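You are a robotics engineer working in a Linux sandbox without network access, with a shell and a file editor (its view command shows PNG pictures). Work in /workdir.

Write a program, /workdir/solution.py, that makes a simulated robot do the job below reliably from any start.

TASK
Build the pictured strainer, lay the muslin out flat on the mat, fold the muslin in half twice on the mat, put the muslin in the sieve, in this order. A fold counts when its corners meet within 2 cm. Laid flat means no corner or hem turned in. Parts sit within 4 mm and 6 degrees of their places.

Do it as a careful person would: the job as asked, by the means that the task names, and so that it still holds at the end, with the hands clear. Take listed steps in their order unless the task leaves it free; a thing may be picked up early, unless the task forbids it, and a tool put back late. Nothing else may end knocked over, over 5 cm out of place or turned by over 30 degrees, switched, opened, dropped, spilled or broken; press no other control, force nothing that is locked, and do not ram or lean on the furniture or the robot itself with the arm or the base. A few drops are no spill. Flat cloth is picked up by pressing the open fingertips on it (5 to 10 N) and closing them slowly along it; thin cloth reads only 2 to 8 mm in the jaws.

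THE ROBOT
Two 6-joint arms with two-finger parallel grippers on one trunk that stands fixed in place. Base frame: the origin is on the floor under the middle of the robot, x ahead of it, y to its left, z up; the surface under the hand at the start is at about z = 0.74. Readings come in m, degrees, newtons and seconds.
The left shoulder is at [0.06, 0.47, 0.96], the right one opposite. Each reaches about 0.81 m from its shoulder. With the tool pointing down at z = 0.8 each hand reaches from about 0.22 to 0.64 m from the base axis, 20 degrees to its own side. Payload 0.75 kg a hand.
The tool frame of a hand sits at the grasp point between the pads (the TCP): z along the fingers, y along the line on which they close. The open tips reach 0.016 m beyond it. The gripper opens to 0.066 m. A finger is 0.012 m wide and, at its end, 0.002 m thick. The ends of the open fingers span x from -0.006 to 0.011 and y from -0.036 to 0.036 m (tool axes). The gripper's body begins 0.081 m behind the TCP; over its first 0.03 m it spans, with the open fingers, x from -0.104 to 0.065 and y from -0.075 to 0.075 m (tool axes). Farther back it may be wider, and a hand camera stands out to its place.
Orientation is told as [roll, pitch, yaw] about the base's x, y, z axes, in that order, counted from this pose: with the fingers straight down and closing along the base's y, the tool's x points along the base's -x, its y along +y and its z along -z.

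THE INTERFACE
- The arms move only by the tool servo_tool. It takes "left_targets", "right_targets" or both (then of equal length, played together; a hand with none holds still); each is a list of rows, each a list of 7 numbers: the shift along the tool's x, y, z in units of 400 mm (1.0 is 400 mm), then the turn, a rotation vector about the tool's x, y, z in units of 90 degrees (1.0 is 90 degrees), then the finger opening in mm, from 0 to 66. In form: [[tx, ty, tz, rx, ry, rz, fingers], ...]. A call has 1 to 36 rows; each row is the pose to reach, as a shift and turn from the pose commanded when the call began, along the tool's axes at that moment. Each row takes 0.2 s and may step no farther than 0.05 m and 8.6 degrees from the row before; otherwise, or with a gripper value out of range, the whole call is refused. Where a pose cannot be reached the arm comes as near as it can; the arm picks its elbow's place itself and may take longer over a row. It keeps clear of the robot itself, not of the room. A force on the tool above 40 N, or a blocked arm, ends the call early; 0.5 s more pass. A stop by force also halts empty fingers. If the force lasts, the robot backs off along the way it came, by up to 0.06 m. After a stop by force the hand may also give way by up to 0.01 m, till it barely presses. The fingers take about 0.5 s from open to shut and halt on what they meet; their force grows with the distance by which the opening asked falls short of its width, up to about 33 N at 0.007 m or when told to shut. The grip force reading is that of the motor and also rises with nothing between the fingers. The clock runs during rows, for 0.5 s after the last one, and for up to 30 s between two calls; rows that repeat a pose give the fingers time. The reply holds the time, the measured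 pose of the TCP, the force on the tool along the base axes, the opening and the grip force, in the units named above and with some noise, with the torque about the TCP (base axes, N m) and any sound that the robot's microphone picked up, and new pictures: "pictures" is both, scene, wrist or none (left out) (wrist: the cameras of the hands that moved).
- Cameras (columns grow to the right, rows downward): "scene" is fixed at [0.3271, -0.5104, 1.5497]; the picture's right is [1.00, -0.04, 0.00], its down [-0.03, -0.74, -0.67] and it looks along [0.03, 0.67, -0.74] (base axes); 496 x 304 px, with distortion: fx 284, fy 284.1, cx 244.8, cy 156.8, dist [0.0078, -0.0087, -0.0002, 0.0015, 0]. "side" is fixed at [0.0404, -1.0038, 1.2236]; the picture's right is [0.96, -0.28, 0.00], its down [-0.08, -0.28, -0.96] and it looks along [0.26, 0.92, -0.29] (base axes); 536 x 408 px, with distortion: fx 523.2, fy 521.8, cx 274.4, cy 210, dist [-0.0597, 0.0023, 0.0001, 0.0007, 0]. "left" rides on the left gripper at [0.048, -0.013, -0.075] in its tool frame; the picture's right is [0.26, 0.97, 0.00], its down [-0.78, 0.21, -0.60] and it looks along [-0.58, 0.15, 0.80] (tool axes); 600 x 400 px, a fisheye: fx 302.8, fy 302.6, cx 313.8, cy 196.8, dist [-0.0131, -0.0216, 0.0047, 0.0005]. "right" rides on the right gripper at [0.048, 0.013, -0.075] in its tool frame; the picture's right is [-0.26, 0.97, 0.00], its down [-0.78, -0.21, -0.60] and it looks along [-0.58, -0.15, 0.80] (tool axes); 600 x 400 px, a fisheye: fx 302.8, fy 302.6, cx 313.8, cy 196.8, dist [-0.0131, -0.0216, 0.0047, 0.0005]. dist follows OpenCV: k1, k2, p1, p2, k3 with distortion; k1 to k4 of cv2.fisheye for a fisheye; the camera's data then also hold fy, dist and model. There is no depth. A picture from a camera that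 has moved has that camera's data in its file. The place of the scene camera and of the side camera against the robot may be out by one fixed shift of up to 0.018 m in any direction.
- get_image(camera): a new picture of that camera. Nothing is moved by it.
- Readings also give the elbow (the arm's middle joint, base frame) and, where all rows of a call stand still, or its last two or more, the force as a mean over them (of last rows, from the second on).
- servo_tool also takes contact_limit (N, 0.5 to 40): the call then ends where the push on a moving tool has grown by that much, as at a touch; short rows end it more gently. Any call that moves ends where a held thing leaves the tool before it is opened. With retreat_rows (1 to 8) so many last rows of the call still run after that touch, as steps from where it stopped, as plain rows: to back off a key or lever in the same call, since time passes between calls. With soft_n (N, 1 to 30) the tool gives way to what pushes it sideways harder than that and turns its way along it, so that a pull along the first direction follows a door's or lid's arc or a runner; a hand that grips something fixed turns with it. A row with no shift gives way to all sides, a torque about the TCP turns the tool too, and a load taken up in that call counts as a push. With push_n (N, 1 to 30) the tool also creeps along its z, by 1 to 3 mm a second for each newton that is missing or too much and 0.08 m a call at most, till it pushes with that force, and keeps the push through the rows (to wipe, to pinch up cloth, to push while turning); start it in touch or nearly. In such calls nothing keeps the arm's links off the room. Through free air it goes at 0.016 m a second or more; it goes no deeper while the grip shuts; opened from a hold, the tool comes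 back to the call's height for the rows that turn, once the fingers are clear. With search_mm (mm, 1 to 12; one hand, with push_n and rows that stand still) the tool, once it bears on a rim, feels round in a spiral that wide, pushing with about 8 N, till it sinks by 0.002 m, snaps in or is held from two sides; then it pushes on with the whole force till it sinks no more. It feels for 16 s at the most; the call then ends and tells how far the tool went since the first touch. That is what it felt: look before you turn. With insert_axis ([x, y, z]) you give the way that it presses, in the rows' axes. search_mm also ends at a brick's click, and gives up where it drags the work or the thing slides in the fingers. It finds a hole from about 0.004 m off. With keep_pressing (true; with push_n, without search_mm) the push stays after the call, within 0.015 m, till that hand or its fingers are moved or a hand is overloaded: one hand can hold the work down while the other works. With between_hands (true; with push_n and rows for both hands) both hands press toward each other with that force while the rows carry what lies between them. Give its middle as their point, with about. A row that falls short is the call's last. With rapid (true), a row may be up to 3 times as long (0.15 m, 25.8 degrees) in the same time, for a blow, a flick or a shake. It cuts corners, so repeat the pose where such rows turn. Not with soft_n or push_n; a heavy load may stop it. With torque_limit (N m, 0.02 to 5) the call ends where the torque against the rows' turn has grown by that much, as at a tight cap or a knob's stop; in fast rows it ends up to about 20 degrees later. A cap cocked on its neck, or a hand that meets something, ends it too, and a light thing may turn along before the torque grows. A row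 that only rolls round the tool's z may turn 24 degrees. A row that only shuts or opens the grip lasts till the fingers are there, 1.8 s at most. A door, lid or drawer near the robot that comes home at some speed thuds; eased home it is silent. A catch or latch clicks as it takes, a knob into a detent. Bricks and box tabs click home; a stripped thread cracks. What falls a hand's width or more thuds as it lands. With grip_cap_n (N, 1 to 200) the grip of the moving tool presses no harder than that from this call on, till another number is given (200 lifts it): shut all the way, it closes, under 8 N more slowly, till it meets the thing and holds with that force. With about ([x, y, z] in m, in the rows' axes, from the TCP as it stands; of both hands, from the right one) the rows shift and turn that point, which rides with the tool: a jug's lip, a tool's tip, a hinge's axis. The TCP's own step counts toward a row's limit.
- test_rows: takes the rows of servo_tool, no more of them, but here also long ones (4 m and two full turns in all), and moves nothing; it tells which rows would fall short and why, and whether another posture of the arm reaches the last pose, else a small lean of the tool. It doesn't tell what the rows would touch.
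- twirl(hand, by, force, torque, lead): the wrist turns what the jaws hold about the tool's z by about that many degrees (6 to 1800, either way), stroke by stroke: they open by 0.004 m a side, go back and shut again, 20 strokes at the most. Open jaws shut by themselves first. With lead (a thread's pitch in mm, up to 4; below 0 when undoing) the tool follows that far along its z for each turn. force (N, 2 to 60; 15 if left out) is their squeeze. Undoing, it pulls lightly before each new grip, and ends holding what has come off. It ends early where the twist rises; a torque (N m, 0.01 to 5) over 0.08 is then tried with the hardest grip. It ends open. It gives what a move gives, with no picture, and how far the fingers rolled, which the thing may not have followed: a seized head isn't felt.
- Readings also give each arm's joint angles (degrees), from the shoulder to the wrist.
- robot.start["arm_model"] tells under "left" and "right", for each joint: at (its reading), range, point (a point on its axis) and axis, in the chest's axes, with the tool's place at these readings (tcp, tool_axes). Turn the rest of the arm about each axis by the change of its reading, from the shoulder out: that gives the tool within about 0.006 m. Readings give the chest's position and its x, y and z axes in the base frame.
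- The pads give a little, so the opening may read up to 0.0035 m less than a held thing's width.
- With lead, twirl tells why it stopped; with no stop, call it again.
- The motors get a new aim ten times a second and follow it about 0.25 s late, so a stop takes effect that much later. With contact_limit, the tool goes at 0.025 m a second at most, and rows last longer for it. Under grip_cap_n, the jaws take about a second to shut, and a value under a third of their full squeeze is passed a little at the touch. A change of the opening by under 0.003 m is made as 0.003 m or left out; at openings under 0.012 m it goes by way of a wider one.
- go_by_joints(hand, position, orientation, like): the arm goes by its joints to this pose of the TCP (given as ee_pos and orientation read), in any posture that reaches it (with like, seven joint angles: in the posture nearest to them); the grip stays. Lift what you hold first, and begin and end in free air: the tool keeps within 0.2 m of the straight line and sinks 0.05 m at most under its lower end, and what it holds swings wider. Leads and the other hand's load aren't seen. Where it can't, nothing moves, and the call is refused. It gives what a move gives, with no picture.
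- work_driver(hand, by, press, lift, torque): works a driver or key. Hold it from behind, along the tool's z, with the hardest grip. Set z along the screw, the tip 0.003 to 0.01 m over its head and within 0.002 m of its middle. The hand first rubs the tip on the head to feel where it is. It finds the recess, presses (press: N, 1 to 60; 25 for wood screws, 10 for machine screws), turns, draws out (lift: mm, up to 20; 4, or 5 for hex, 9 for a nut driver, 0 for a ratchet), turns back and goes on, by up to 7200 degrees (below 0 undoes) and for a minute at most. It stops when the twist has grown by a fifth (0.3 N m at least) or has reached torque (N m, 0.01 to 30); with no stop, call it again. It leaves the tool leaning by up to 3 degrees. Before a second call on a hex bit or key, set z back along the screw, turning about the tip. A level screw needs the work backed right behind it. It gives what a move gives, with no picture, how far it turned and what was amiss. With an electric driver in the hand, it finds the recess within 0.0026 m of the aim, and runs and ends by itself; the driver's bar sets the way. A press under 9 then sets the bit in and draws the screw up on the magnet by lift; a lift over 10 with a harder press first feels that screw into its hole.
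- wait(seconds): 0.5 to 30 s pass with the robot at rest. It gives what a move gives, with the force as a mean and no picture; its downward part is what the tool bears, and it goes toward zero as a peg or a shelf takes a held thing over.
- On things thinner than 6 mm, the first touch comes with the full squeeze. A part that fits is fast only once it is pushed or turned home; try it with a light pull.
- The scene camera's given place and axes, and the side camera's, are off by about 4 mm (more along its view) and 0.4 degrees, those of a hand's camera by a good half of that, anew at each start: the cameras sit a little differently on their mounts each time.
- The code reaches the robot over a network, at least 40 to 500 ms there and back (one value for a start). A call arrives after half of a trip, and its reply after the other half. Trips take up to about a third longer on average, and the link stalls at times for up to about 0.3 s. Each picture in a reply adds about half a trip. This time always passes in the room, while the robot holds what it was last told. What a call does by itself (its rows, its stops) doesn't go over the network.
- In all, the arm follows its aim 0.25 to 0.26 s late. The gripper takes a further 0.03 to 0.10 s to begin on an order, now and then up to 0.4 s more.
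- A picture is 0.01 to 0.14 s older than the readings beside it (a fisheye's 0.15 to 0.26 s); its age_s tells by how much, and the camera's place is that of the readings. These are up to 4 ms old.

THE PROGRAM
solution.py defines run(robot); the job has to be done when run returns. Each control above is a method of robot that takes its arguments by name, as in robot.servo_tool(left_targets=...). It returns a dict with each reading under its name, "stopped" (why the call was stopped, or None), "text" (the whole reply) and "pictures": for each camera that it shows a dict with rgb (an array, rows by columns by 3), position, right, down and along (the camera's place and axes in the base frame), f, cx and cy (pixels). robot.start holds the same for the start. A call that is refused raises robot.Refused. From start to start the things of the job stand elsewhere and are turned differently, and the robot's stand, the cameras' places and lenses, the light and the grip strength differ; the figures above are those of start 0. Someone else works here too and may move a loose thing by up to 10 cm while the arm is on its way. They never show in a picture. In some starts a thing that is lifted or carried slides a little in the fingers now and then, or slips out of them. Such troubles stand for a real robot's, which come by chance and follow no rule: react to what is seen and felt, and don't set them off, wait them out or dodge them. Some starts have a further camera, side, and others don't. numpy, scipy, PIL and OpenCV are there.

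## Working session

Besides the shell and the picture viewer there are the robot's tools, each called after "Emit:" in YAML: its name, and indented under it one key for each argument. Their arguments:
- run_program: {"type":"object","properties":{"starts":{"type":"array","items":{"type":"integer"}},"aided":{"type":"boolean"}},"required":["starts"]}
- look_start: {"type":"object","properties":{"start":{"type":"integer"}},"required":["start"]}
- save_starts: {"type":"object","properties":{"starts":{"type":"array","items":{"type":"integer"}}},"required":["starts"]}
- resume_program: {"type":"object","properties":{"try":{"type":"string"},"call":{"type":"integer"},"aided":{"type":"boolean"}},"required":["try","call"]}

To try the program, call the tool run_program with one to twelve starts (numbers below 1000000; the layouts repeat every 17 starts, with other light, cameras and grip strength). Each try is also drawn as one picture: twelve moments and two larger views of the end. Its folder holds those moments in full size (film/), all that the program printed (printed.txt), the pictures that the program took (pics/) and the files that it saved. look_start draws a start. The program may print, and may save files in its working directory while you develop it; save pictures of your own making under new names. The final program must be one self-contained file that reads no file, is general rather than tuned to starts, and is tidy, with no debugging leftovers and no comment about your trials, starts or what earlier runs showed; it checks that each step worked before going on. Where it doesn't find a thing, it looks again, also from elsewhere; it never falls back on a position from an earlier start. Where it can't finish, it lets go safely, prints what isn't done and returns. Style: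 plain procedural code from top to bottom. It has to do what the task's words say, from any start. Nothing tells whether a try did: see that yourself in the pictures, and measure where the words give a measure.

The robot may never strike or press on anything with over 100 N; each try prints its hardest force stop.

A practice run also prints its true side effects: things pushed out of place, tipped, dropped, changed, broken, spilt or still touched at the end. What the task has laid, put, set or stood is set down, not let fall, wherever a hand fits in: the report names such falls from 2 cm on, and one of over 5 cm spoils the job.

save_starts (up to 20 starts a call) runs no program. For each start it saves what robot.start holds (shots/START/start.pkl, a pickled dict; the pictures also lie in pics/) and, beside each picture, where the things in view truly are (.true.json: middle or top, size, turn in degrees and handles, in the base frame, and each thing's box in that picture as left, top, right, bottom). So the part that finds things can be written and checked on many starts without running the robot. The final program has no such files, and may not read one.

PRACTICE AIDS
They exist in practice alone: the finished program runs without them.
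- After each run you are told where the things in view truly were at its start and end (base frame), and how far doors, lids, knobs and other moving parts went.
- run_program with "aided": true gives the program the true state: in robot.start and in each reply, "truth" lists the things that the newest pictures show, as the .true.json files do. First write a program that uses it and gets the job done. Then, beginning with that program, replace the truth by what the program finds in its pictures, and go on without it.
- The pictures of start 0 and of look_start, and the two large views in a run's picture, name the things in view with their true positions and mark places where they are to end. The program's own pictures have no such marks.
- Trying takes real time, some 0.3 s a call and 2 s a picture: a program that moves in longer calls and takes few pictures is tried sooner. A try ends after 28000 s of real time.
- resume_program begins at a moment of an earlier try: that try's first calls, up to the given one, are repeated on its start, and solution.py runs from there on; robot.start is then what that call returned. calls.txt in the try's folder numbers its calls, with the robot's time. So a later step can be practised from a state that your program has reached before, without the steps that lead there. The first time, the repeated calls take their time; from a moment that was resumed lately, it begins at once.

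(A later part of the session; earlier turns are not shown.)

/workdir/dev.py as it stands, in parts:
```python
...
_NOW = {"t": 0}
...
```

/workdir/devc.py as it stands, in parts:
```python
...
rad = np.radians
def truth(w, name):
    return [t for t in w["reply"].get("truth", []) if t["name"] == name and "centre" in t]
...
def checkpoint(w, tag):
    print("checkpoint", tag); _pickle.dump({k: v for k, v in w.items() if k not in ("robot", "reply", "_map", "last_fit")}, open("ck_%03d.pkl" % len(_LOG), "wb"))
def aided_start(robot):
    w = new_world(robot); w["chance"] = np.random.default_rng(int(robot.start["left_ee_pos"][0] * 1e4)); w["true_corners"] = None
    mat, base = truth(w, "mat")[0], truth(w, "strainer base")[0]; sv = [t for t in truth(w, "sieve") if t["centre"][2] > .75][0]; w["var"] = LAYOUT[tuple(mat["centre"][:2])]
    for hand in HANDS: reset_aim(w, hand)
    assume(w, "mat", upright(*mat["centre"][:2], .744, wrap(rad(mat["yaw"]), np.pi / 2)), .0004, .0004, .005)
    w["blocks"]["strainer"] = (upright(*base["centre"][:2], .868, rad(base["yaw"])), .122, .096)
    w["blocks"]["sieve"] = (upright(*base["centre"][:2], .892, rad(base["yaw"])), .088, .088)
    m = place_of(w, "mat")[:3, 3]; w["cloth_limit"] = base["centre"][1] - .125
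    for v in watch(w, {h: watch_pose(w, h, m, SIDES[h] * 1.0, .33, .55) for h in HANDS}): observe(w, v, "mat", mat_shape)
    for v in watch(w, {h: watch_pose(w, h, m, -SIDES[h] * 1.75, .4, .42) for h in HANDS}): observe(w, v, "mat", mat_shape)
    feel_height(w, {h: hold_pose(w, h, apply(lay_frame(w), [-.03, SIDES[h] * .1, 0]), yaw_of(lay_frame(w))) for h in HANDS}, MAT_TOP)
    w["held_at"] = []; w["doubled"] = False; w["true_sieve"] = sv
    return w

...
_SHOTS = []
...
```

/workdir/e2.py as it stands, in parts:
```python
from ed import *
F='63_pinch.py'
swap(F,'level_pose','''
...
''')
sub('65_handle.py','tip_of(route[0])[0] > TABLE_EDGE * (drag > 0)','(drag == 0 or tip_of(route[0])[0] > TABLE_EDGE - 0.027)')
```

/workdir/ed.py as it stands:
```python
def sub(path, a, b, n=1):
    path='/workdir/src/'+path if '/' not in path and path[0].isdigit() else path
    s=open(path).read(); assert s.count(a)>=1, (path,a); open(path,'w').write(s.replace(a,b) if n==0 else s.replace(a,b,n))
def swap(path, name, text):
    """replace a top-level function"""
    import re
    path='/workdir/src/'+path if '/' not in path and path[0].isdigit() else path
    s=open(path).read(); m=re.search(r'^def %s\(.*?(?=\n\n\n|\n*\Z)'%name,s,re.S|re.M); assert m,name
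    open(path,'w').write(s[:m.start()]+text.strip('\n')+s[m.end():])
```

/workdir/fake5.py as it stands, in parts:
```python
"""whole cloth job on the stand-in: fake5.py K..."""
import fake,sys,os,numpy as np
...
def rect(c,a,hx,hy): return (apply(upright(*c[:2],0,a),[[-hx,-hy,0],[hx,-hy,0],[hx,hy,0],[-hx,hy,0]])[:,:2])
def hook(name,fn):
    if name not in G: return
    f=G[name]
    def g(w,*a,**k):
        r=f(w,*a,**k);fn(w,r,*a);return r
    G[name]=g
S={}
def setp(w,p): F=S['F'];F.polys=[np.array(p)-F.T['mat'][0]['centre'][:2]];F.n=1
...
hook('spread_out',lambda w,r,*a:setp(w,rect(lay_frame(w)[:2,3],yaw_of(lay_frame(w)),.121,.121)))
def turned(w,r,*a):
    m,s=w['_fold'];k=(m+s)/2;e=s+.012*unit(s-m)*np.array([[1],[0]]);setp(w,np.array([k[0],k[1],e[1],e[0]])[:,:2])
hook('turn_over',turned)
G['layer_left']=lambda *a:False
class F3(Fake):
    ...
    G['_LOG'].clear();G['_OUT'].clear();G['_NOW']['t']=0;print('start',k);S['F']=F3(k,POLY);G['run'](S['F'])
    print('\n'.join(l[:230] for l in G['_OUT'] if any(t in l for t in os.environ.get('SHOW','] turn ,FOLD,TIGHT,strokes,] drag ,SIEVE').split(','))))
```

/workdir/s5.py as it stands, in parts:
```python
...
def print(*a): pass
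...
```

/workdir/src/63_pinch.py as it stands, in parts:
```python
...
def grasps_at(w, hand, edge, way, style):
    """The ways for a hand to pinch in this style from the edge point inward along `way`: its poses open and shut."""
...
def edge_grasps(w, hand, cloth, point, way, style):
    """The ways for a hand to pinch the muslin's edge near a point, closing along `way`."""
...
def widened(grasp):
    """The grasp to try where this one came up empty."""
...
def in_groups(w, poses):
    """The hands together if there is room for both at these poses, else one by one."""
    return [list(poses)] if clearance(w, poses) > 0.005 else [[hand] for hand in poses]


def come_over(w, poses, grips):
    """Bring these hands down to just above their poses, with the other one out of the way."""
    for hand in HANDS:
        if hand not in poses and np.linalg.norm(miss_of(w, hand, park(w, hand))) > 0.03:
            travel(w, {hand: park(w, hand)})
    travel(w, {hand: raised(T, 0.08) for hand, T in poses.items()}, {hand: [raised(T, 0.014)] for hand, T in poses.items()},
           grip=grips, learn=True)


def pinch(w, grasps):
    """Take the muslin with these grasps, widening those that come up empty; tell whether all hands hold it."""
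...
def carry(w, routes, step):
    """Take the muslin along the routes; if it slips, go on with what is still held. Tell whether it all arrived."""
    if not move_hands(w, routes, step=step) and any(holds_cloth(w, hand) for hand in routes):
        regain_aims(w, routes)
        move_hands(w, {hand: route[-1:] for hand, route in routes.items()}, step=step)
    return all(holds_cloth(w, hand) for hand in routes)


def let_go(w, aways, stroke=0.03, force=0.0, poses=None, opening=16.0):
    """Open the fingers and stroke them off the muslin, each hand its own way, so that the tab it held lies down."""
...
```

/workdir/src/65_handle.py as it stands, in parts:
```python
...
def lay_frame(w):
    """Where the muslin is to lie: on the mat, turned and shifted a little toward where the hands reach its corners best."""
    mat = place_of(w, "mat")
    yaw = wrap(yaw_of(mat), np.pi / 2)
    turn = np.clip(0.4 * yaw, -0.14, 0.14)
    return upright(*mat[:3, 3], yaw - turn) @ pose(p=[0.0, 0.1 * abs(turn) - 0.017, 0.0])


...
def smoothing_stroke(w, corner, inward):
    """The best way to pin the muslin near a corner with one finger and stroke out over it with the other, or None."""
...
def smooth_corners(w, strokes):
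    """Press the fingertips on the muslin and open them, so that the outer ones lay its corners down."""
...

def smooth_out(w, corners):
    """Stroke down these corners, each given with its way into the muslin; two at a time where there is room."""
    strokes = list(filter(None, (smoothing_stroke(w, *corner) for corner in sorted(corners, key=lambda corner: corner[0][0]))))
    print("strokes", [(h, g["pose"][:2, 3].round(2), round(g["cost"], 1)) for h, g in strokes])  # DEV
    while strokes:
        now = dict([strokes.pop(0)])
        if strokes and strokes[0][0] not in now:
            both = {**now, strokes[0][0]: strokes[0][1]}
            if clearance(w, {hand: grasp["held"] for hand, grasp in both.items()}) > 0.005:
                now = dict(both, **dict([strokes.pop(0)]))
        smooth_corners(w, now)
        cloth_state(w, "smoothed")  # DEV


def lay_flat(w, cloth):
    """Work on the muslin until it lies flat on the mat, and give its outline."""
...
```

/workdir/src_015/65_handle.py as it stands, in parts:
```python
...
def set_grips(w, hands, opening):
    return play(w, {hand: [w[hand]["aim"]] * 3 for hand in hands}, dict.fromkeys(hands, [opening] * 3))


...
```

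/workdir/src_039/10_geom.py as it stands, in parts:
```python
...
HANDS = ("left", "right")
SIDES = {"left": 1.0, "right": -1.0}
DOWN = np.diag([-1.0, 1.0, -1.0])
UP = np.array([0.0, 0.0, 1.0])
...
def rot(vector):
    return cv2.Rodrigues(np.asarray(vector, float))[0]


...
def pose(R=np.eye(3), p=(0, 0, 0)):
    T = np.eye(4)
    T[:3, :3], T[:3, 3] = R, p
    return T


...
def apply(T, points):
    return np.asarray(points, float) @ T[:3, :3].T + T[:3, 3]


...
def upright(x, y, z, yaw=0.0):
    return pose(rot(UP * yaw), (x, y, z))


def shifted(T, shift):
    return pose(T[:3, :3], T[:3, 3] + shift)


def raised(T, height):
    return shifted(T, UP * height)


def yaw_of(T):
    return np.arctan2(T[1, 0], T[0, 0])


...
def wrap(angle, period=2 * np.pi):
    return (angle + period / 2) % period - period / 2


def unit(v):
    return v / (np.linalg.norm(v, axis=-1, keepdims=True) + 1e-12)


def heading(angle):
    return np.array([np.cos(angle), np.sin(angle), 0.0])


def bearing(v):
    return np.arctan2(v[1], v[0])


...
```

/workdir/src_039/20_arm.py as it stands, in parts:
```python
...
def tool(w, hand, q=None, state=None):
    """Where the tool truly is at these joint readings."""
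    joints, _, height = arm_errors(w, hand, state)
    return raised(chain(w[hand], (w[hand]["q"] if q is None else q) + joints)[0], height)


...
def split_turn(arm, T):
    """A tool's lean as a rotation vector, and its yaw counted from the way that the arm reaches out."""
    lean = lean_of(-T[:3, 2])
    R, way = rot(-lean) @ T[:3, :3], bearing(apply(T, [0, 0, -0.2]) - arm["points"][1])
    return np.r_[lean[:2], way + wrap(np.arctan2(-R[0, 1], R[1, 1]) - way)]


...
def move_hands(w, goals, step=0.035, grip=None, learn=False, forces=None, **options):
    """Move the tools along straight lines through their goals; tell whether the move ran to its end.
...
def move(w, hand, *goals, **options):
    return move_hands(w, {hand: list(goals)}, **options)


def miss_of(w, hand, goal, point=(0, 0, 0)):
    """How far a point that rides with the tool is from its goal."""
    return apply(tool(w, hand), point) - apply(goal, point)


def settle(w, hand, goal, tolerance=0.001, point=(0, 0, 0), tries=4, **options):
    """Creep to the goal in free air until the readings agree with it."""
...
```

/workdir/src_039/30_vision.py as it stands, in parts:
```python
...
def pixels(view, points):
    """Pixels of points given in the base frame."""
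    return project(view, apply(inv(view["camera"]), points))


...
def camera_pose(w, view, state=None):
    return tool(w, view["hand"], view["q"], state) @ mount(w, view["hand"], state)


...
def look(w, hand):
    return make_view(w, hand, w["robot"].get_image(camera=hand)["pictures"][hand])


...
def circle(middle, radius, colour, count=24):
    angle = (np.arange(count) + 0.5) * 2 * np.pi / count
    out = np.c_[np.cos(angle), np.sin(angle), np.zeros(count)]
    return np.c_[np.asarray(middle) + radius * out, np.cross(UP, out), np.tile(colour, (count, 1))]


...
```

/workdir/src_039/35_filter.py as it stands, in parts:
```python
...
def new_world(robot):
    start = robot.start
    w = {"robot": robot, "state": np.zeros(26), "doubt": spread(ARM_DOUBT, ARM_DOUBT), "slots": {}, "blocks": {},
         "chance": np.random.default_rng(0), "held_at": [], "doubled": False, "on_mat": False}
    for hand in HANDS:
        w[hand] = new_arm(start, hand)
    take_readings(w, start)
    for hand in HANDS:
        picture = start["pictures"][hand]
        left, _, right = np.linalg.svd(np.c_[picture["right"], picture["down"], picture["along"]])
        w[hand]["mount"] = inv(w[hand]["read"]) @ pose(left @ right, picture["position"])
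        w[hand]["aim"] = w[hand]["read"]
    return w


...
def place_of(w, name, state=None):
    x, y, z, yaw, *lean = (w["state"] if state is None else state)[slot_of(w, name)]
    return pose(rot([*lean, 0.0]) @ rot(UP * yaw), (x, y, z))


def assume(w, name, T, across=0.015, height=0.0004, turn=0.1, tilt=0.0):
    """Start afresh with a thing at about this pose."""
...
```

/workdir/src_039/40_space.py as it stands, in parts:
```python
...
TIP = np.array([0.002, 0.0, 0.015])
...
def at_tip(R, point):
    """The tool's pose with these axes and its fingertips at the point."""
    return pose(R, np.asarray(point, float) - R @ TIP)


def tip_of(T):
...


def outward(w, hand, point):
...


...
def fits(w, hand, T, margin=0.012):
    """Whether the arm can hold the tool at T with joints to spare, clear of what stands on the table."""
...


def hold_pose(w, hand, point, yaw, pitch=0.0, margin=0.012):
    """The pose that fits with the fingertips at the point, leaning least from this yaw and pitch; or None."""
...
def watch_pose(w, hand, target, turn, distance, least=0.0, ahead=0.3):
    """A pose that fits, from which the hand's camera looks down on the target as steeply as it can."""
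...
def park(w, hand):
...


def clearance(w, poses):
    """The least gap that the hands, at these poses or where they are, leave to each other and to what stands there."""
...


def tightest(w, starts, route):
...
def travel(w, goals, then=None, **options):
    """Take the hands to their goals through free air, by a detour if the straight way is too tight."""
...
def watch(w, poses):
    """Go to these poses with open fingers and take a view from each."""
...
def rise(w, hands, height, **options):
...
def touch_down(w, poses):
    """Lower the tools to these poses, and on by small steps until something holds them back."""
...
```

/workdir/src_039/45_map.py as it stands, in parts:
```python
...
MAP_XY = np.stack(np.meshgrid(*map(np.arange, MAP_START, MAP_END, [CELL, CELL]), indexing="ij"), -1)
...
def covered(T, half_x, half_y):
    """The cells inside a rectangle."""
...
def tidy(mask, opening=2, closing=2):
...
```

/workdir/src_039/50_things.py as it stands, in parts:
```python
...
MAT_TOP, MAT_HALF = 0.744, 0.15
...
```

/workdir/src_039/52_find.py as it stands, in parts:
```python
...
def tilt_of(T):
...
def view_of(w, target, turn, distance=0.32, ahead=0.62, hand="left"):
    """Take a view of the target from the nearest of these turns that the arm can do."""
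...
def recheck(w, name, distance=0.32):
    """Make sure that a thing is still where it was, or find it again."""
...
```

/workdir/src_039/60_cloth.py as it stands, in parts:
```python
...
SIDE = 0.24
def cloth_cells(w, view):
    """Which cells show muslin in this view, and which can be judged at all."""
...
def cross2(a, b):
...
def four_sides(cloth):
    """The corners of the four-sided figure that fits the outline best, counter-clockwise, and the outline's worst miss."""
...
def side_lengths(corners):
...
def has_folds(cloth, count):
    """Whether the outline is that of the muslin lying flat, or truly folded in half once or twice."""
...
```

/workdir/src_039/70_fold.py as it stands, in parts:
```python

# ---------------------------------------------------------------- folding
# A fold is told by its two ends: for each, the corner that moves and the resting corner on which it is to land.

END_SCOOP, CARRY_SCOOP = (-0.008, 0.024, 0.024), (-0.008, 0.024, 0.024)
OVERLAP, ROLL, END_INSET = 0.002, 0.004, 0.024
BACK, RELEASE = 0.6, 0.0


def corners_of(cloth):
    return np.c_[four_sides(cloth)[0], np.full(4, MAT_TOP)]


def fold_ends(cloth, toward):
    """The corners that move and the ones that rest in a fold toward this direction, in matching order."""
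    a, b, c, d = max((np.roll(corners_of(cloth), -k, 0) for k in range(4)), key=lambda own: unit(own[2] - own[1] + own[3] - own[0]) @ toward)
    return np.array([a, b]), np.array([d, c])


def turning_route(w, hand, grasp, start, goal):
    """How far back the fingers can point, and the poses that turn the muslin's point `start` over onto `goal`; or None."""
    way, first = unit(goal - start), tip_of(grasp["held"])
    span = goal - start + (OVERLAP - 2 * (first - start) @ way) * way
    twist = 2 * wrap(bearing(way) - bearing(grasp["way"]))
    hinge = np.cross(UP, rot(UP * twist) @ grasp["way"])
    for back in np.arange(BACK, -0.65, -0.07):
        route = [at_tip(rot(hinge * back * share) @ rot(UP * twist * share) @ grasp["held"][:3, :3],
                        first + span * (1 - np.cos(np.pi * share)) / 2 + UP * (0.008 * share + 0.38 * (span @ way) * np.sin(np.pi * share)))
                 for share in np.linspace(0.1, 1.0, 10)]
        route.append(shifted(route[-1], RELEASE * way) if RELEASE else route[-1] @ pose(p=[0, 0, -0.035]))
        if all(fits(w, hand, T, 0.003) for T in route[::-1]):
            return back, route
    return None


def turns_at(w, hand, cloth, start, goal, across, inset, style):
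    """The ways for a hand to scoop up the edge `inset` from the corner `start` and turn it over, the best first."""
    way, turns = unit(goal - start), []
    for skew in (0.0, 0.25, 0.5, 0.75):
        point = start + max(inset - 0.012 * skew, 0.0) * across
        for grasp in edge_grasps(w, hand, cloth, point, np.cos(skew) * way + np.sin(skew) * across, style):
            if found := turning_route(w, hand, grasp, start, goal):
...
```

```bash
cd /workdir && python3 - <<'E'
from ed import *
sub('35_filter.py','"doubled": False','"missed_at": []')
swap('65_handle.py','smooth_out','''def smooth_out(w, corners):
    """Stroke down these corners, each given with its way into the muslin; two at a time where there is room."""
    strokes = list(filter(None, (smoothing_stroke(w, *corner) for corner in sorted(corners, key=lambda corner: corner[0][0]))))
    print("strokes", [(h, g["pose"][:2, 3].round(2), round(g["cost"], 1)) for h, g in strokes])  # DEV
    while strokes:
        now = dict([strokes.pop(0)])
        if strokes and strokes[0][0] not in now:
            now.update([strokes.pop(0)])
        for hands in in_groups(w, {hand: grasp["held"] for hand, grasp in now.items()}):
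            smooth_corners(w, {hand: now[hand] for hand in hands})
        cloth_state(w, "smoothed")  # DEV
''')
open('src/70_fold.py','w').write('''

# ---------------------------------------------------------------- folding
# Layers cannot be told apart in a picture, so a corner is only seen while it juts out from the others.
# A fold's end is told by its lowest corner, the way in which the top layer was laid, and the way out to its side.

MIDDLE_RIDGE = (0.001, 0.057, 0.029, 0.0)
END_SCOOP, CORNER_SCOOP = (-0.008, 0.024, 0.024, 0.0033), (-0.008, 0.036, 0.036, 0.005)
STAGGER, OVERLAP, END_INSET, RELEASE = 0.02, 0.01, 0.045, 0.03


def corners_of(cloth):
    return np.c_[four_sides(cloth)[0], np.full(4, MAT_TOP)]


def fold_ends(cloth, toward):
    """The two corners that lie behind and the two that lie ahead in this direction, in matching order."""
    turned = (np.roll(corners_of(cloth), -k, 0) for k in range(4))
    a, b, c, d = max(turned, key=lambda own: unit(own[2] - own[1] + own[3] - own[0]) @ toward)
    return np.array([a, b]), np.array([d, c])


def hand_at(w, point):
    return "left" if point[1] > place_of(w, "mat")[1, 3] else "right"


def outlines_at(w, ends):
    """The muslin's edge near each hand's end, seen from straight above: how far ahead of the corner and out to its side."""
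    options = [{hand: watch_pose(w, hand, end["corner"], SIDES[hand] * turn, 0.24) for hand, end in ends.items()}
               for turn in (0.0, -0.5, 0.5, -1.0)]
    options = [poses for poses in options if all(T is not None for T in poses.values())]
    poses = max(options, key=lambda poses: min(clearance(w, poses), 0.02))
    found = {}
    for hands in in_groups(w, poses):
        park_others(w, hands)
        for hand, view in zip(hands, watch(w, {hand: poses[hand] for hand in hands})):
            cloth, seen = cloth_cells(w, view)
            end, cells = ends[hand], tidy(cloth & seen, 1, 1) > 0
            local = (MAP_XY[cells] - end["corner"][:2]) @ np.c_[end["way"], end["aside"]][:2]
            found[hand] = local[np.all((local > -0.045) & (local < 0.06), 1)]
            corner_map(w, view, end, found[hand])  # DEV
    return found


def outer_corner(end, points):
    """Where the foremost layer's corner lies, counted from the end's lowest corner."""
    if len(points) < 20:
        return -0.045 * (end["way"] + end["aside"])
    ahead = np.percentile(points[points[:, 1] > points[:, 1].max() - 0.035, 0], 99.5)
    aside = np.percentile(points[points[:, 0] > ahead - np.clip(ahead - 0.003, 0.006, 0.016), 1], 99)
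    return ahead * end["way"] + aside * end["aside"]


def drag_top(w, drags):
    """Press each hand's shut fingertips on the top layer at its point, and draw that along by its shift."""
    poses = {hand: hold_pose(w, hand, point + shift / 2, outward(w, hand, point), margin=0.015)
             for hand, (point, shift) in drags.items()}
    poses = {hand: shifted(T, 0.002 * UP - drags[hand][1] / 2) for hand, T in poses.items() if T is not None}
    for hands in in_groups(w, poses) if poses else ():
        come_over(w, {hand: poses[hand] for hand in hands}, dict.fromkeys(hands, [0.0]))
        touch_down(w, {hand: poses[hand] for hand in hands})
        goals = {hand: [shifted(tool(w, hand), drags[hand][1])] for hand in hands}
        move_hands(w, goals, step=0.005, forces={hand: -3.0 * UP + 2.0 * unit(drags[hand][1]) for hand in hands})
        for h in hands: print("dragged", h, (drags[h][1] * 1e3).round(), (miss_of(w, h, goals[h][0], TIP) * 1e3).round(1))  # DEV
        rise(w, hands, 0.04)
        cloth_state(w, "dragged")  # DEV


def true_up(w, ends, short, leave):
    """Draw the top layer out, which is `short` of these ends, until it shows, and back until it juts out by `leave`."""
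    ends = dict(ends)
    for attempt in range(4):
        drags = {}
        if short:
            misses = {hand: -short * end["way"] for hand, end in ends.items()}
        else:
            misses = {hand: outer_corner(ends[hand], points) for hand, points in outlines_at(w, ends).items()}
            print("overhang", {h: (np.array([ends[h]["way"], ends[h]["aside"]]) @ m * 1e3).round(1) for h, m in misses.items()})  # DEV
        for hand, miss in misses.items():
            end = ends[hand]
            corner, way, aside = end["corner"], end["way"], end["aside"]
            if miss @ way < 0.007:
                drags[hand] = (corner - (0.03 + short) * way - 0.028 * aside, (0.016 + short) * way)
                continue
            back = leave * (attempt == 0) * way - miss
            if np.linalg.norm(back) > 0.004:
                drags[hand] = (corner + miss - 0.045 * way - 0.026 * aside, back)
            del ends[hand]
        drag_top(w, drags)
        short = 0.0
        if not ends:
            return True
    return False


def middle_routes(w, hand, spot, way, shift):
    """Ways for a hand to lift a point of the fold line and trail both halves down, `shift` from there: (grasp, poses)."""
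    stages = ((0.18, 0.135), (0.135, 0.1), (0.045, 0.04), (0.0, 0.008))
    points = [spot + 0.135 * UP] + [spot + shift - behind * way + height * UP for behind, height in stages]
    found = []
    for grasp in grasps_at(w, hand, spot - MIDDLE_RIDGE[2] * way, way, MIDDLE_RIDGE):
        yaw = split_turn(w[hand], grasp["pose"])[2]
        route = [hold_pose(w, hand, point, yaw) for point in points]
        if all(T is not None and abs(split_turn(w[hand], T)[2] - yaw) < 1 for T in route):
            found.append((grasp, route))
    return found


def plan_first_fold(w, cloth, side):
    """Both hands' grasps and routes that fold the muslin with its closed edge on the far (1) or near (-1) side; or None."""
    behind, ahead = fold_ends(cloth, side * heading(yaw_of(lay_frame(w))))
    way = unit((ahead - behind).sum(0))
    line = sorted((behind + ahead) / 2 - STAGGER / 2 * way, key=lambda point: -point[1])
    shift = apply(lay_frame(w), [0.065 * side - 0.035, 0.0, 0.0]) - np.mean(line, 0)
    plans = []
    for inset in (0.14, 0.2):
        left, right = (middle_routes(w, hand, own + inset * (other - own), way, shift + 0.0015 * unit(own - other))
                       for hand, own, other in zip(HANDS, line, line[::-1]))
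        plans += [(one[0]["cost"] + other[0]["cost"] + 5 * inset, one, other) for one in left for other in right]
    for _, *both in sorted(plans, key=lambda plan: plan[0]):
        grasps, routes = (dict(zip(HANDS, own)) for own in zip(*both))
        if tightest(w, {hand: grasps[hand]["pose"] for hand in HANDS}, routes) > 0.004:
            return grasps, routes, way
    return None


def fold_first(w, cloth):
    """Lift the flat muslin along its middle line and trail it down, the hem last held on top; tell whether it is true."""
    side = 1 if not w["held_at"] or np.mean(w["held_at"], 0)[0] < cloth["middle"][0] else -1
    plan = plan_first_fold(w, cloth, side) or plan_first_fold(w, cloth, -side)
    if plan is None:
        return False
    grasps, routes, way = plan
    begin_fold(w, 1, -way, side)  # DEV
    if not pinch(w, grasps):
        return False
    carry(w, {hand: routes[hand][:2] for hand in HANDS}, 0.025)
    held = carry(w, {hand: routes[hand][2:] for hand in HANDS}, 0.018)
    w["held_at"], w["open_side"] = [tip_of(tool(w, hand)) for hand in HANDS], -way
    let_go(w, dict.fromkeys(HANDS, way), 0.024)
    cloth = search_cloth(w)
    closed, hem = fold_ends(cloth, -way)
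    if not held or np.abs((closed - hem) @ way - (SIDE + STAGGER) / 2).max() > 0.02:
        return False
    ends = {hand_at(w, own): {"corner": own, "way": -way, "aside": unit(own - other)} for own, other in (hem, hem[::-1])}
    for hand, points in outlines_at(w, ends).items():
        found = outer_corner(ends[hand], points)
        ends[hand]["corner"] = ends[hand]["corner"] + found
        ends[hand]["gap"] = np.linalg.norm(points - [found @ -way, found @ ends[hand]["aside"]], axis=1).min(initial=1.0)
    length = np.linalg.norm(ends["left"]["corner"] - ends["right"]["corner"])
    print("lower", length, [(e["corner"].round(4), round(e["gap"] * 1e3, 1)) for e in ends.values()])  # DEV
    w["ends"] = ends
    return true_up(w, ends, STAGGER, 0.0)


def turning_route(w, hand, grasp, start, goal):
    """How far back the fingers can point, and the poses that turn the muslin's point `start` over onto `goal`; or None."""
    way, first = unit(goal - start), tip_of(grasp["held"])
    span = goal - start + (OVERLAP - 2 * (first - start) @ way) * way
    twist = 2 * wrap(bearing(way) - bearing(grasp["way"]))
    hinge = np.cross(UP, rot(UP * twist) @ grasp["way"])
    for back in np.arange(0.3, -0.65, -0.07):
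        route = [at_tip(rot(hinge * back * share) @ rot(UP * twist * share) @ grasp["held"][:3, :3],
                        first + span * (1 - np.cos(np.pi * share)) / 2
                        + UP * (0.008 * share + 0.38 * (span @ way) * np.sin(np.pi * share)))
                 for share in np.linspace(0.1, 1.0, 10)]
        if all(fits(w, hand, T, 0.003) for T in [shifted(route[-1], RELEASE * way)] + route[::-1]):
            return back, route
    return None


def layer_left(w, hand, edge, way):
    """Whether the hand's camera still sees muslin lying where the edge was lifted from."""
    cloth, seen = cloth_cells(w, look(w, hand))
    zone = seen & covered(upright(*(edge + 0.014 * way), bearing(way)), 0.009, 0.02)
    print("zone", zone.sum(), (cloth & zone).sum())  # DEV
    return (cloth & zone).sum() > 0.2 * zone.sum()


def lift_all_layers(w, hand, grasp, edge, route):
    """Pinch the muslin's edge and lift it along the route; put it back if it slips or a layer stays behind."""
    if not pinch(w, {hand: grasp}):
        return False
    held = carry(w, {hand: route}, 0.014)
    cloth_state(w, "lifted")  # DEV
    if held and not layer_left(w, hand, edge, grasp["way"]):
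        return True
    carry(w, {hand: route[-2::-1] + [raised(grasp["held"], 0.005)]}, 0.014)
    let_go(w, {hand: -grasp["way"]}, 0.02)
    return False


def plan_second_fold(w, cloth, style):
    """The best way to scoop up one end of the doubled muslin near its loose corners and turn it over, or None."""
    plans = []
    for hand, side, cost in (("left", -1, 0.0), ("left", 1, 0.5), ("right", 1, 0.5), ("right", -1, 1.0)):
        moved, resting = fold_ends(cloth, side * heading(np.pi / 2))
        start = w["ends"][hand_at(w, moved[0])]["corner"]
        goal = w["ends"][hand_at(w, resting[0])]["corner"]
        way = unit(goal - start)
        across = unit(np.cross(way, np.cross(way, w["open_side"])))
        for skew in (0.0, 0.25, 0.5):
            point = start + END_INSET * across
            for grasp in edge_grasps(w, hand, cloth, point, np.cos(skew) * way + np.sin(skew) * across, style):
                if found := turning_route(w, hand, grasp, start, goal):
                    plans.append({"cost": cost + grasp["cost"] + 4 * skew ** 2 - 1.5 * found[0], "hand": hand, "grasp": grasp,
                                  "route": found[1], "point": point, "back": found[0], "skew": skew,
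                                  "end": {"corner": goal, "way": way, "aside": -across}})
    return min(plans, key=lambda plan: plan["cost"], default=None)


def fold_second(w, cloth):
    """Turn one end of the doubled muslin over onto the other; tell whether the corners were seen to meet."""
    style = END_SCOOP
    for _ in range(3):
        plan = plan_second_fold(w, cloth, style)
        if plan is None:
            return False
        hand, route, end = plan["hand"], plan["route"], plan["end"]
        print("turn", hand, plan["grasp"]["style"], plan["skew"], round(plan["back"], 2), end["way"].round(1)); begin_fold(w, 2, end["way"], end["corner"])  # DEV
        if lift_all_layers(w, hand, plan["grasp"], plan["point"], route[:3]):
            break
        cloth, style = search_cloth(w), widened(plan["grasp"])["style"]
    else:
        return False
    carry(w, {hand: route[3:]}, 0.014)
    settle(w, hand, route[-1], 0.003, TIP, 1)
    print("turned", miss_of(w, hand, route[-1], TIP) * 1e3, w[hand]["opening"]); cloth_state(w, "down")  # DEV
    let_go(w, {hand: end["way"]}, RELEASE, opening=20.0)
    cloth_state(w, "released")  # DEV
    w["open_end"] = end["way"]
    for inset in SWEEPS:
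        smooth_out(w, [(end["corner"] + 0.004 * end["way"] - inset * end["aside"], -end["way"])])
    return true_up(w, {hand_at(w, end["corner"]): end}, 0.0, 0.006)


def sieve_route(w, grasp, inward):
    """The left hand's poses that take the hanging muslin over the sieve and trail it in, and the way it trails; or None."""
    sieve, routes = place_of(w, "sieve"), []
    floor, first_yaw = sieve[:3, 3] - UP * 0.03, split_turn(w["left"], grasp["held"])[2]
    for way in (heading(yaw_of(sieve) + (k + 0.5) * np.pi / 2) for k in range(4)):
        yaw = first_yaw + wrap(bearing(way) - bearing(-inward))
        points = [floor + way * ahead + UP * height for ahead, height in
                  ((-0.075, 0.195), (-0.075, 0.145), (-0.02, 0.092), (0.035, 0.038), (0.055, 0.011))]
        route = [hold_pose(w, "left", np.r_[(tip_of(grasp["held"]) + 0.1 * inward)[:2], points[0][2]], first_yaw)]
        route += [hold_pose(w, "left", point, yaw, margin=-1.0) for point in points]
        if all(T is not None for T in route) and all(abs(split_turn(w["left"], T)[2] - yaw) < 1 for T in route[1:]):
            routes.append((abs(yaw - first_yaw) + 4 * tilt_of(route[-1] @ pose(DOWN)), route, way))
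    return min(routes, key=lambda option: option[0])[1:] if routes else None


def put_in_sieve(w, cloth, style):
    """Scoop up the folded muslin by its loose corners and lay it in the sieve; tell whether it arrived."""
    corners = corners_of(cloth)
    corner = max(corners, key=lambda corner: corner @ (w["open_side"] + w["open_end"]))
    inward = unit(corners.mean(0) - corner)
    grasps = [dict(grasp, cost=grasp["cost"] + 4 * skew ** 2) for skew in (0.0, 0.3, -0.3, 0.6, -0.6)
              for grasp in edge_grasps(w, "left", cloth, corner + 0.04 * abs(skew) * (inward - rot(UP * skew) @ inward), rot(UP * skew) @ inward, style)]
    for grasp in sorted(grasps, key=lambda grasp: grasp["cost"]):
        plan = sieve_route(w, grasp, inward)
        lift = [hold_pose(w, "left", tip_of(grasp["held"]) + ahead * inward + height * UP, split_turn(w["left"], grasp["held"])[2])
                for ahead, height in ((0.005, 0.03), (0.03, 0.07))]
        if plan is None or any(T is None for T in lift):
            continue
        print("carry", grasp["style"], np.degrees(wrap(bearing(grasp["way"]) - bearing(inward))).round(), np.degrees(split_turn(w["left"], grasp["pose"])).round())  # DEV
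        if not lift_all_layers(w, "left", grasp, corner, lift):
            return False
        route, way = plan
        held = carry(w, {"left": route[:1]}, 0.025) and carry(w, {"left": route[1:2]}, 0.025)
        cloth_state(w, "hanging")  # DEV
        held = held and carry(w, {"left": route[2:]}, 0.012)
        cloth_state(w, "down")  # DEV
        set_grips(w, ["left"], 20.0)
        ahead = shifted(tool(w, "left"), 0.014 * way)
        move(w, "left", ahead, raised(ahead, 0.1), grip=26.0, step=0.014)
        return held
    return False
''')
sub('63_pinch.py','''def come_over(w, poses, grips):
    """Bring these hands down to just above their poses, with the other one out of the way."""
    for hand in HANDS:
        if hand not in poses and np.linalg.norm(miss_of(w, hand, park(w, hand))) > 0.03:
            travel(w, {hand: park(w, hand)})
''','''def park_others(w, hands):
    for hand in HANDS:
        if hand not in hands and np.linalg.norm(miss_of(w, hand, park(w, hand))) > 0.03:
            travel(w, {hand: park(w, hand)})


def come_over(w, poses, grips):
    """Bring these hands down to just above their poses, with the other one out of the way."""
    park_others(w, poses)
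''')
sub('devc.py','w["doubled"] = False','w["missed_at"] = []')
E
cat > t22.py <<'E'

SWEEPS = ()
def begin_fold(w, n, way, extra):
    c = w["true_corners"].copy(); o = np.argsort(c @ way); w["_n"], w["_way"], w["_c0"] = n, way, c
    if n == 1:
        print("SIDE", extra); w["_up"], w["_low"] = (sorted(p, key=lambda i: -c[i, 1]) for p in (o[2:], o[:2]))
        print("F0 upper z", (c[w["_up"], 2] * 1e3 - 744).round(), "lower z", (c[w["_low"], 2] * 1e3 - 744).round(), "hems", np.linalg.norm(c[w["_up"][0]] - c[w["_up"][1]]).round(3), np.linalg.norm(c[w["_low"][0]] - c[w["_low"][1]]).round(3))
    else:
        w["_goal"] = extra; pairs_state(w, "before")
def pairs_state(w, tag):
    c = w["true_corners"]; way = w["_way"]; I = lambda v: "%4.0f%4.0f%3.0f" % tuple(v * 1e3); flat = lambda p: p * [1, 1, 0] + UP * .744
    up, low = w["_up"], w["_low"]
    if w["_n"] == 1:
        ac = np.cross(UP, way); ac *= np.sign(ac[1])
        print("F1 %-9s" % tag, " | ".join(I(np.array([way, s * ac, UP]) @ (c[u] - flat(c[l]))) + " lz%3.0f" % (c[l, 2] * 1e3 - 744) for u, l, s in zip(up, low, (1, -1))), "| lower", c[low, :2].tolist(), "%.3f" % np.linalg.norm(c[low[0]] - c[low[1]]))
    else:
        r = int(way[1] < 0); ac = np.cross(UP, way); F = np.array([way, ac * np.sign(ac @ w["open_side"]), UP]); o = flat(c[low[r]])
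        d = np.linalg.norm(c[:, None] - c[None], axis=2).max(); d2 = np.linalg.norm(c[:, None, :2] - c[None, :, :2], axis=2).max()
        print("F2 %-9s L2%s | U2%s | U1%s | L1%s | spread %.0f planar %.0f" % (tag, I(F @ (c[low[r]] - w["_goal"])), I(F @ (c[up[r]] - o)), I(F @ (c[up[1 - r]] - o)), I(F @ (c[low[1 - r]] - o)), d * 1e3, d2 * 1e3))
_cloth_state = cloth_state
def cloth_state(w, tag=""):
    c = _cloth_state(w, tag)
    if w.get("_n"): pairs_state(w, tag)
    return c
def corner_map(w, view, end, pts):
    N = 180; g = np.stack(np.meshgrid(np.linspace(.045, -.045, N), np.linspace(-.045, .045, N), indexing="ij"), -1)
    P = end["corner"] + g[..., :1] * end["way"] + g[..., 1:] * end["aside"]; v = dict(view, camera=camera_pose(w, view))
    uv = pixels(v, P.reshape(-1, 3)).reshape(N, N, 2).astype(np.float32); im = cv2.remap(v["rgb"], uv[..., 0], uv[..., 1], cv2.INTER_CUBIC).astype(float)
    im = np.ascontiguousarray((255 * np.clip(im / np.percentile(im[..., 0], 97), 0, 1.03) ** 2.5 / 1.1).astype(np.uint8))
    U = lambda p: (int(((p - end["corner"]) @ end["aside"] + .045) * 2000), int((.045 - (p - end["corner"]) @ end["way"]) * 2000))
    cv2.drawMarker(im, (90, 90), (0, 200, 0), cv2.MARKER_CROSS, 9); cv2.circle(im, U(end["corner"] + outer_corner(end, pts)), 3, (255, 0, 0), 1)
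    for t in truth(w, "muslin"):
        for i, p in enumerate(t["own_corners"]): cv2.drawMarker(im, U(np.array(p)), (255, 0, 255) if i in w["_up"] else (0, 90, 255), cv2.MARKER_TILTED_CROSS, 7)
    cv2.putText(im, "%d %s F%d" % (len(_LOG), view["hand"][0], w["_n"]), (3, 12), 0, .4, (255, 255, 0), 1); _SHOTS.append(im)
    cv2.imwrite("corners.png", np.hstack(_SHOTS)[..., ::-1])
class Late(Exception): pass
_search = search_cloth
def search_cloth(w):
    c = _search(w); checkpoint(w, "seen"); w["_last"] = c
    if _NOW["t"] > w["_until"]: raise Late()
    return c
def loosely(cloth, n):
    s = np.sort(side_lengths(four_sides(cloth)[0])); return np.abs(s - (.12, .12, .24 / n, .24 / n)).max() < .04
def into_sieve(w, cloth):
    if w["_built"]: recheck(w, "sieve")
    else:
        sv = w["true_sieve"]; assume(w, "sieve", upright(*sv["centre"][:2], sv["centre"][2] + .017, rad(sv["yaw"])))
    for style in (CORNER_SCOOP, (-.008, .05, .05, .006)):
        done = put_in_sieve(w, cloth, style); print("SIEVE", done); cloth_state(w, "end")
        if done: break
        cloth = search_cloth(w)
    view_of(w, place_of(w, "sieve")[:3, 3], .5, .25); cloth_state(w, "end")
def flatten(w, limit):
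    w["_until"] = _NOW["t"] + limit; w["_n"] = 0
    try: cloth = lay_flat(w, search_cloth(w)); print("FLAT")
    except Late:
        cloth = w["_last"]; print("LATE")
        if cloth["share"] < .95: return
    w["_until"] = 1e9; return cloth
def run(robot):
    global END_INSET, SWEEPS, END_SCOOP, RELEASE
    w = aided_start(robot); w["_built"] = False; v = w["var"]
    cloth = flatten(w, 400)
    if cloth is None: return
    for _ in range(2):
        if cloth["share"] > .9:
            w["ends"] = None; print("FOLD1", fold_first(w, cloth)); cloth = search_cloth(w)
    print("FOLD1", has_folds(cloth, 1))
    if not w["ends"] or not loosely(cloth, 1): return
    END_INSET = (.045, .032)[v % 2]; END_SCOOP = ((-.008, .024, .024, .0033), (-.008, .018, .018, .0033))[v // 2 % 2]
    SWEEPS = (END_INSET, .012) if v // 4 % 2 else (.02,); print("VAR2", END_INSET, END_SCOOP, SWEEPS)
    print("FOLD2", fold_second(w, cloth)); cloth = search_cloth(w); print("FOLD2", has_folds(cloth, 2))
    if loosely(cloth, 2) and "open_end" in w: into_sieve(w, cloth)
E
./mk t22.py; sed -n 1,80p fake.py | cut -c1-220
```

```text
"""a kinematic stand-in for the robot, to catch slips in the code before a real try"""
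import sys,pickle,numpy as np,cv2,os,json,glob
src=open('/workdir/solution.py').read();G={};exec(compile(src,'solution.py','exec'),G);globals().update({k:v for k,v in G.items() if k not in('print','__builtins__')})
from c1 import truths
class Fake:
    class Refused(Exception): pass
    def __init__(s,k,poly):
        s.start=pickle.load(open(f'/workdir/shots/{k}/start.pkl','rb'));s.T=truths(k);s.start['truth']=[t for v in s.T.values() for t in v]
        s.w=new_world(s);s.aim={h:s.w[h]['read'] for h in HANDS};s.op={h:.066 for h in HANDS};s.t=0;s.polys=poly;s.n=0;s.q={h:s.w[h]['q'] for h in HANDS}
    def pic(s,h):
        p=dict(s.start['pictures'][h]);p['camera']=s.pose[h]@s.w[h]['mount'];uv=np.stack(np.indices((400,600))[::-1],-1).astype(float)
        d=sight_lines(p,uv);o=p['camera'][:3,3];P=o+d*((.744-o[2])/np.minimum(d[...,2],-1e-3))[...,None]
        m=s.T['mat'][0];L=apply(inv(upright(*m['centre'],np.radians(m['yaw']))),P);im=np.zeros((400,600,3),np.uint8)+np.uint8([150,190,215]);im[np.abs(L[...,:2]).max(2)<.15]=110
        poly=np.array(s.polys[min(s.n,len(s.polys)-1)]);poly=poly+(m['centre'][:2] if s.n else 0)
        im[(cross2(np.roll(poly,-1,0)-poly,P[...,None,:2]-poly)>0).all(2)]=245;p['rgb']=im;del p['camera'];return p
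    def reply(s,hands=(),pictures='none'):
        r={'t':s.t,'stopped':None,'text':'','truth':s.start['truth']};s.pose={}
        for h in HANDS:
            q=solve_joints(s.w[h],s.aim[h],s.q[h])
            if q is None: q=s.q[h];r['text']+=h+' hand out of reach'
            if ((q<s.w[h]['range'][:,0])|(q>s.w[h]['range'][:,1])).any(): print('JOINT LIMIT',h,np.degrees(q))
            s.q[h]=q;q=q+softness(s.w[h],q)[0];z=tip_of(chain(s.w[h],q)[0])[2];q=q if z>.744 else solve_joints(s.w[h],raised(chain(s.w[h],q)[0],.744-z),q);T=s.pose[h]=chain(s.w[h],q)[0];R=T[:3,:3]@DOWN
            r.update({h+'_ee_pos':T[:3,3],h+'_orientation':np.degrees([np.arctan2(R[2,1],R[2,2]),-np.arcsin(R[2,0]),np.arctan2(R[1,0],R[0,0])]),h+'_joint angles':np.insert(np.degrees(q),2,0),h+'_opening':s.op[h],h+'_wris
        r['pictures']={h:s.pic(h) for h in hands} if pictures in('wrist','both') else {}
        return r
    def go_by_joints(s,hand,position,orientation,like):
        r,p,y=np.radians(orientation);s.aim[hand]=pose(tool_axes(y,p,r),position);s.t+=1;return s.reply()
    def get_image(s,camera): return {'pictures':{camera:s.pic(camera)} if camera in HANDS else {}}
    def wait(s,seconds): return s.reply()
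    def servo_tool(s,pictures='none',**k):
        hs=[h for h in HANDS if h+'_targets' in k];A={h:s.aim[h] for h in hs};was=min(s.op.values());worst=np.ones(2)
        for i in range(len(k[hs[0]+'_targets'])):
            for h in hs:
                r=np.array(k[h+'_targets'][i]);T=A[h]@from6(np.r_[r[:3]*.4,r[3:6]*np.pi/2]);d=to6(inv(s.aim[h])@T)
                assert np.linalg.norm(d[:3])<.05*(1+2*k.get('rapid',0)) and np.linalg.norm(d[3:])<.15*(1+2*k.get('rapid',0)),d
                s.aim[h]=T;s.op[h]=max(r[6]/1e3,.0016);q=solve_joints(s.w[h],T,s.q[h]);s.q[h]=s.q[h] if q is None else q
            B={h:arm_balls(s.w,h,s.aim[h]) for h in HANDS};g=gap_between(*B.values())
            b=s.T['strainer base'][0];rl=room_left(B['left'],[(upright(*b['centre'][:2],.868,np.radians(b['yaw'])),.122,.096),(upright(*b['centre'][:2],.892,np.radians(b['yaw'])),.088,.088)])
            worst=np.minimum(worst,[g,rl])
            s.t+=.2
        if worst.min()<0: print('CLASH call',len(G['_LOG']),worst)
        if was<.003 and min(s.op.values())>.003 and 15<min(s.op.values())*1e3<17: s.n+=1
        s.t+=.7;return s.reply(hs,pictures)
POLY=[[[.5,-.29],[.62,-.3],[.63,-.22],[.54,-.18],[.49,-.23]],[[0,-.17],[.06,.03],[0,.11],[-.04,.04]],[[-.07,-.2],[.1,-.04],[-.07,.12]],[[-.12,-.13],[.1,-.12],[.12,.1],[-.08,.1]],[[-.12,-.13],[.12,-.13],[.12,.11],[-.12,.1
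if __name__=='__main__':
    os.makedirs('/tmp/fk',exist_ok=True);os.chdir('/tmp/fk')
    for k in map(int,sys.argv[1:]):
        G['_LOG'].clear();G['_OUT'].clear();print('start',k);G['run'](Fake(k,POLY))
```

```bash
cd /workdir && python3 - <<'E'
s=open('fake5.py').read()
a=s.index('def turned(');b=s.index("G['layer_left']")
s=s[:a]+'''def released(w,r,*a):
    n=w.get('_n',0)
    if n==1:
        c=np.mean(w['held_at'],0)+.02*-w['open_side'];o=w['open_side'];p=np.cross(UP,o)*.121
        S['P']=np.array([c+p,c-p,c-p+.131*o,c+p+.131*o]);setp(w,S['P'][:,:2])
    if n==2:
        c=w['_goal'];y=w['_way'];o=w['open_side'];P=np.array([c+.009*y,c+.009*y-.122*o,c-.115*y-.122*o,c-.115*y])[:,:2]
        S['P']=None;setp(w,P if cross2(P[1]-P[0],P[2]-P[1])>0 else P[::-1])
hook('let_go',released)
def dragged(w,r,drags):
    if w['_n']==1 and drags:
        d=np.mean([v[1] for v in drags.values()],0)@w['open_side'];S['P'][:2]+=d/2*w['open_side'];S['P'][2:]+=(d-.02*(d>.03))*w['open_side'];setp(w,S['P'][:,:2])
hook('drag_top',dragged)
def spread(w,r,*a):
    setp(w,rect(lay_frame(w)[:2,3],yaw_of(lay_frame(w)),.121,.121))
    if os.environ.get('FAR'): w['held_at']=[lay_frame(w)[:3,3]+[.1,0,0]]
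    else: w['held_at']=[lay_frame(w)[:3,3]-[.1,0,0]]
hook('spread_out',spread)
'''+s[b:]
s=s.replace("'] turn ,FOLD,TIGHT,strokes,] drag ,SIEVE'","'] turn ,FOLD,TIGHT,strokes,SIEVE,SIDE,overhang,] carry,rror'")
open('fake5.py','w').write(s)
E
(time python3 fake5.py 0 7 12) 2>&1 | cut -c1-200 | tail -60 & (FAR=1 python3 fake5.py 0 7 12 2>&1 | cut -c1-200 | tail -50 > /tmp/far.txt); wait; cat /tmp/far.txt
```

```text
start 0
CLASH call 114 [ 0.5225 -0.0048]
wall 8 cpu 8 [116 335.0] F2 end       L2 198-203 23 | U2 -78  82 -3 | U1-113  22 -3 | L1 -62 -56 -3 | spread 139 planar 139
[ 42 117.0] SIDE 1
[ 70 200.6] overhang {'right': array([15.7,  0.1]), 'left': array([15.8,  0.4])}
[ 82 230.0] FOLD1 True
[ 83 234.5] FOLD1 True
[ 83 234.5] turn left (-0.008, 0.024, 0.024, 0.0033) 0.0 -0.54 [ 0.2 -1.   0. ]
[ 95 267.9] strokes [('right', array([ 0.37, -0.1 ]), np.float64(0.1))]
[101 286.1] overhang {'right': array([ 9.2, -0.9])}
[101 286.1] FOLD2 True
[102 290.8] FOLD2 True
[102 290.8] carry (-0.008, 0.036, 0.036, 0.005) 0.0 [-16. -32. -37.]
[115 331.1] SIEVE True
start 7
wall 8 cpu 8 [120 343.4] F2 end       L2 239-237 23 | U2 -65  93 -3 | U1-109  38 -3 | L1 -69 -46 -3 | spread 139 planar 139
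[ 42 117.0] SIDE 1
[ 70 200.0] overhang {'right': array([16.1, -0.2]), 'left': array([15.2,  0.3])}
[ 82 229.6] FOLD1 True
[ 83 234.1] FOLD1 True
[ 83 234.1] turn left (-0.008, 0.018, 0.018, 0.0033) 0.25 -0.05 [ 0. -1.  0.]
[ 95 267.7] strokes [('right', array([ 0.38, -0.03]), np.float64(0.1))]
[100 283.0] strokes [('right', array([ 0.36, -0.03]), np.float64(0.1))]
[105 295.7] overhang {'right': array([9.4, 0.3])}
[105 295.7] FOLD2 True
[106 300.2] FOLD2 True
[106 300.2] carry (-0.008, 0.036, 0.036, 0.005) 0.0 [ -2. -12. -44.]
[119 339.5] SIEVE True
start 12
wall 8 cpu 8 [119 339.9] F2 end       L2 249-151 23 | U2 -81  79 -3 | U1-114  17 -3 | L1 -59 -58 -3 | spread 139 planar 139
[ 41 113.3] SIDE 1
[ 69 196.5] overhang {'right': array([16. , -0.1]), 'left': array([15.9,  0.4])}
[ 81 225.9] FOLD1 True
[ 82 230.4] FOLD1 True
[ 82 230.4] turn left (-0.008, 0.024, 0.024, 0.0033) 0.0 -0.4 [ 0.2 -1.   0. ]
[ 94 263.8] strokes [('right', array([ 0.43, -0.04]), np.float64(0.0))]
[ 99 279.3] strokes [('right', array([ 0.39, -0.05]), np.float64(0.0))]
[104 291.8] overhang {'right': array([ 9.3, -0.4])}
[104 291.8] FOLD2 True
[105 296.5] FOLD2 True
[105 296.5] carry (-0.008, 0.036, 0.036, 0.005) 0.0 [ -9. -24. -34.]
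[118 336.2] SIEVE True

real	0m24.938s
user	0m23.823s
sys	0m0.637s
start 0
wall 8 cpu 8 [105 300.1] F2 end       L2 120  29 -3 | U2  78  82 23 | U1  16 138 -3 | L1 -35  61 -3 | spread 139 planar 139
[ 42 117.0] SIDE -1
[ 70 200.0] overhang {'left': array([16.5,  1.4]), 'right': array([15.8, -0.3])}
[ 82 229.0] FOLD1 True
[ 83 233.7] FOLD1 True
[ 83 233.7] turn left (-0.008, 0.024, 0.024, 0.0033) 0.25 -0.47 [ 0.2 -1.   0. ]
[ 95 266.7] strokes [('right', array([ 0.42, -0.09]), np.float64(0.0))]
[101 285.1] overhang {'right': array([ 9.3, -0.8])}
[101 285.1] FOLD2 True
[102 290.0] FOLD2 True
[102 290.0] SIEVE False
[103 291.7] SIEVE False
start 7
wall 8 cpu 8 [120 342.8] F2 end       L2 174  52 -3 | U2  65  93 23 | U1  -4 139 -3 | L1 -44  55 -3 | spread 139 planar 139
[ 42 117.0] SIDE -1
[ 70 198.2] overhang {'left': array([16.4,  1.2]), 'right': array([15.2,  0.2])}
[ 82 227.4] FOLD1 True
[ 83 231.9] FOLD1 True
[ 83 231.9] turn left (-0.008, 0.018, 0.018, 0.0033) 0.25 -0.19 [ 0. -1.  0.]
[ 95 264.9] strokes [('right', array([ 0.4 , -0.03]), np.float64(0.1))]
[100 280.6] strokes [('right', array([ 0.42, -0.03]), np.float64(0.1))]
[105 293.5] overhang {'right': array([ 9. , -0.6])}
[105 293.5] FOLD2 True
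[106 298.2] FOLD2 True
[106 298.2] carry (-0.008, 0.036, 0.036, 0.005) 34.0 [-29.  11. -98.]
[119 337.5] SIEVE True
start 12
wall 8 cpu 8 [121 343.3] F2 end       L2 167 -20 -3 | U2  81  79 23 | U1  21 138 -3 | L1 -33  62 -3 | spread 139 planar 139
[ 41 113.3] SIDE -1
[ 69 194.5] overhang {'left': array([15.9, -0.1]), 'right': array([15.8, -0.3])}
[ 81 223.9] FOLD1 True
[ 82 228.6] FOLD1 True
[ 82 228.6] turn left (-0.008, 0.024, 0.024, 0.0033) 0.0 -0.4 [ 0.2 -1.   0. ]
[ 94 262.0] strokes [('right', array([ 0.43, -0.04]), np.float64(0.0))]
[ 99 277.5] strokes [('right', array([ 0.46, -0.04]), np.float64(0.1))]
[105 291.9] overhang {'right': array([ 9.4, -1. ])}
[105 291.9] FOLD2 True
[106 296.6] FOLD2 True
[106 296.6] carry (-0.008, 0.036, 0.036, 0.005) 34.0 [-40.   5. -87.]
[120 338.2] SIEVE True
```

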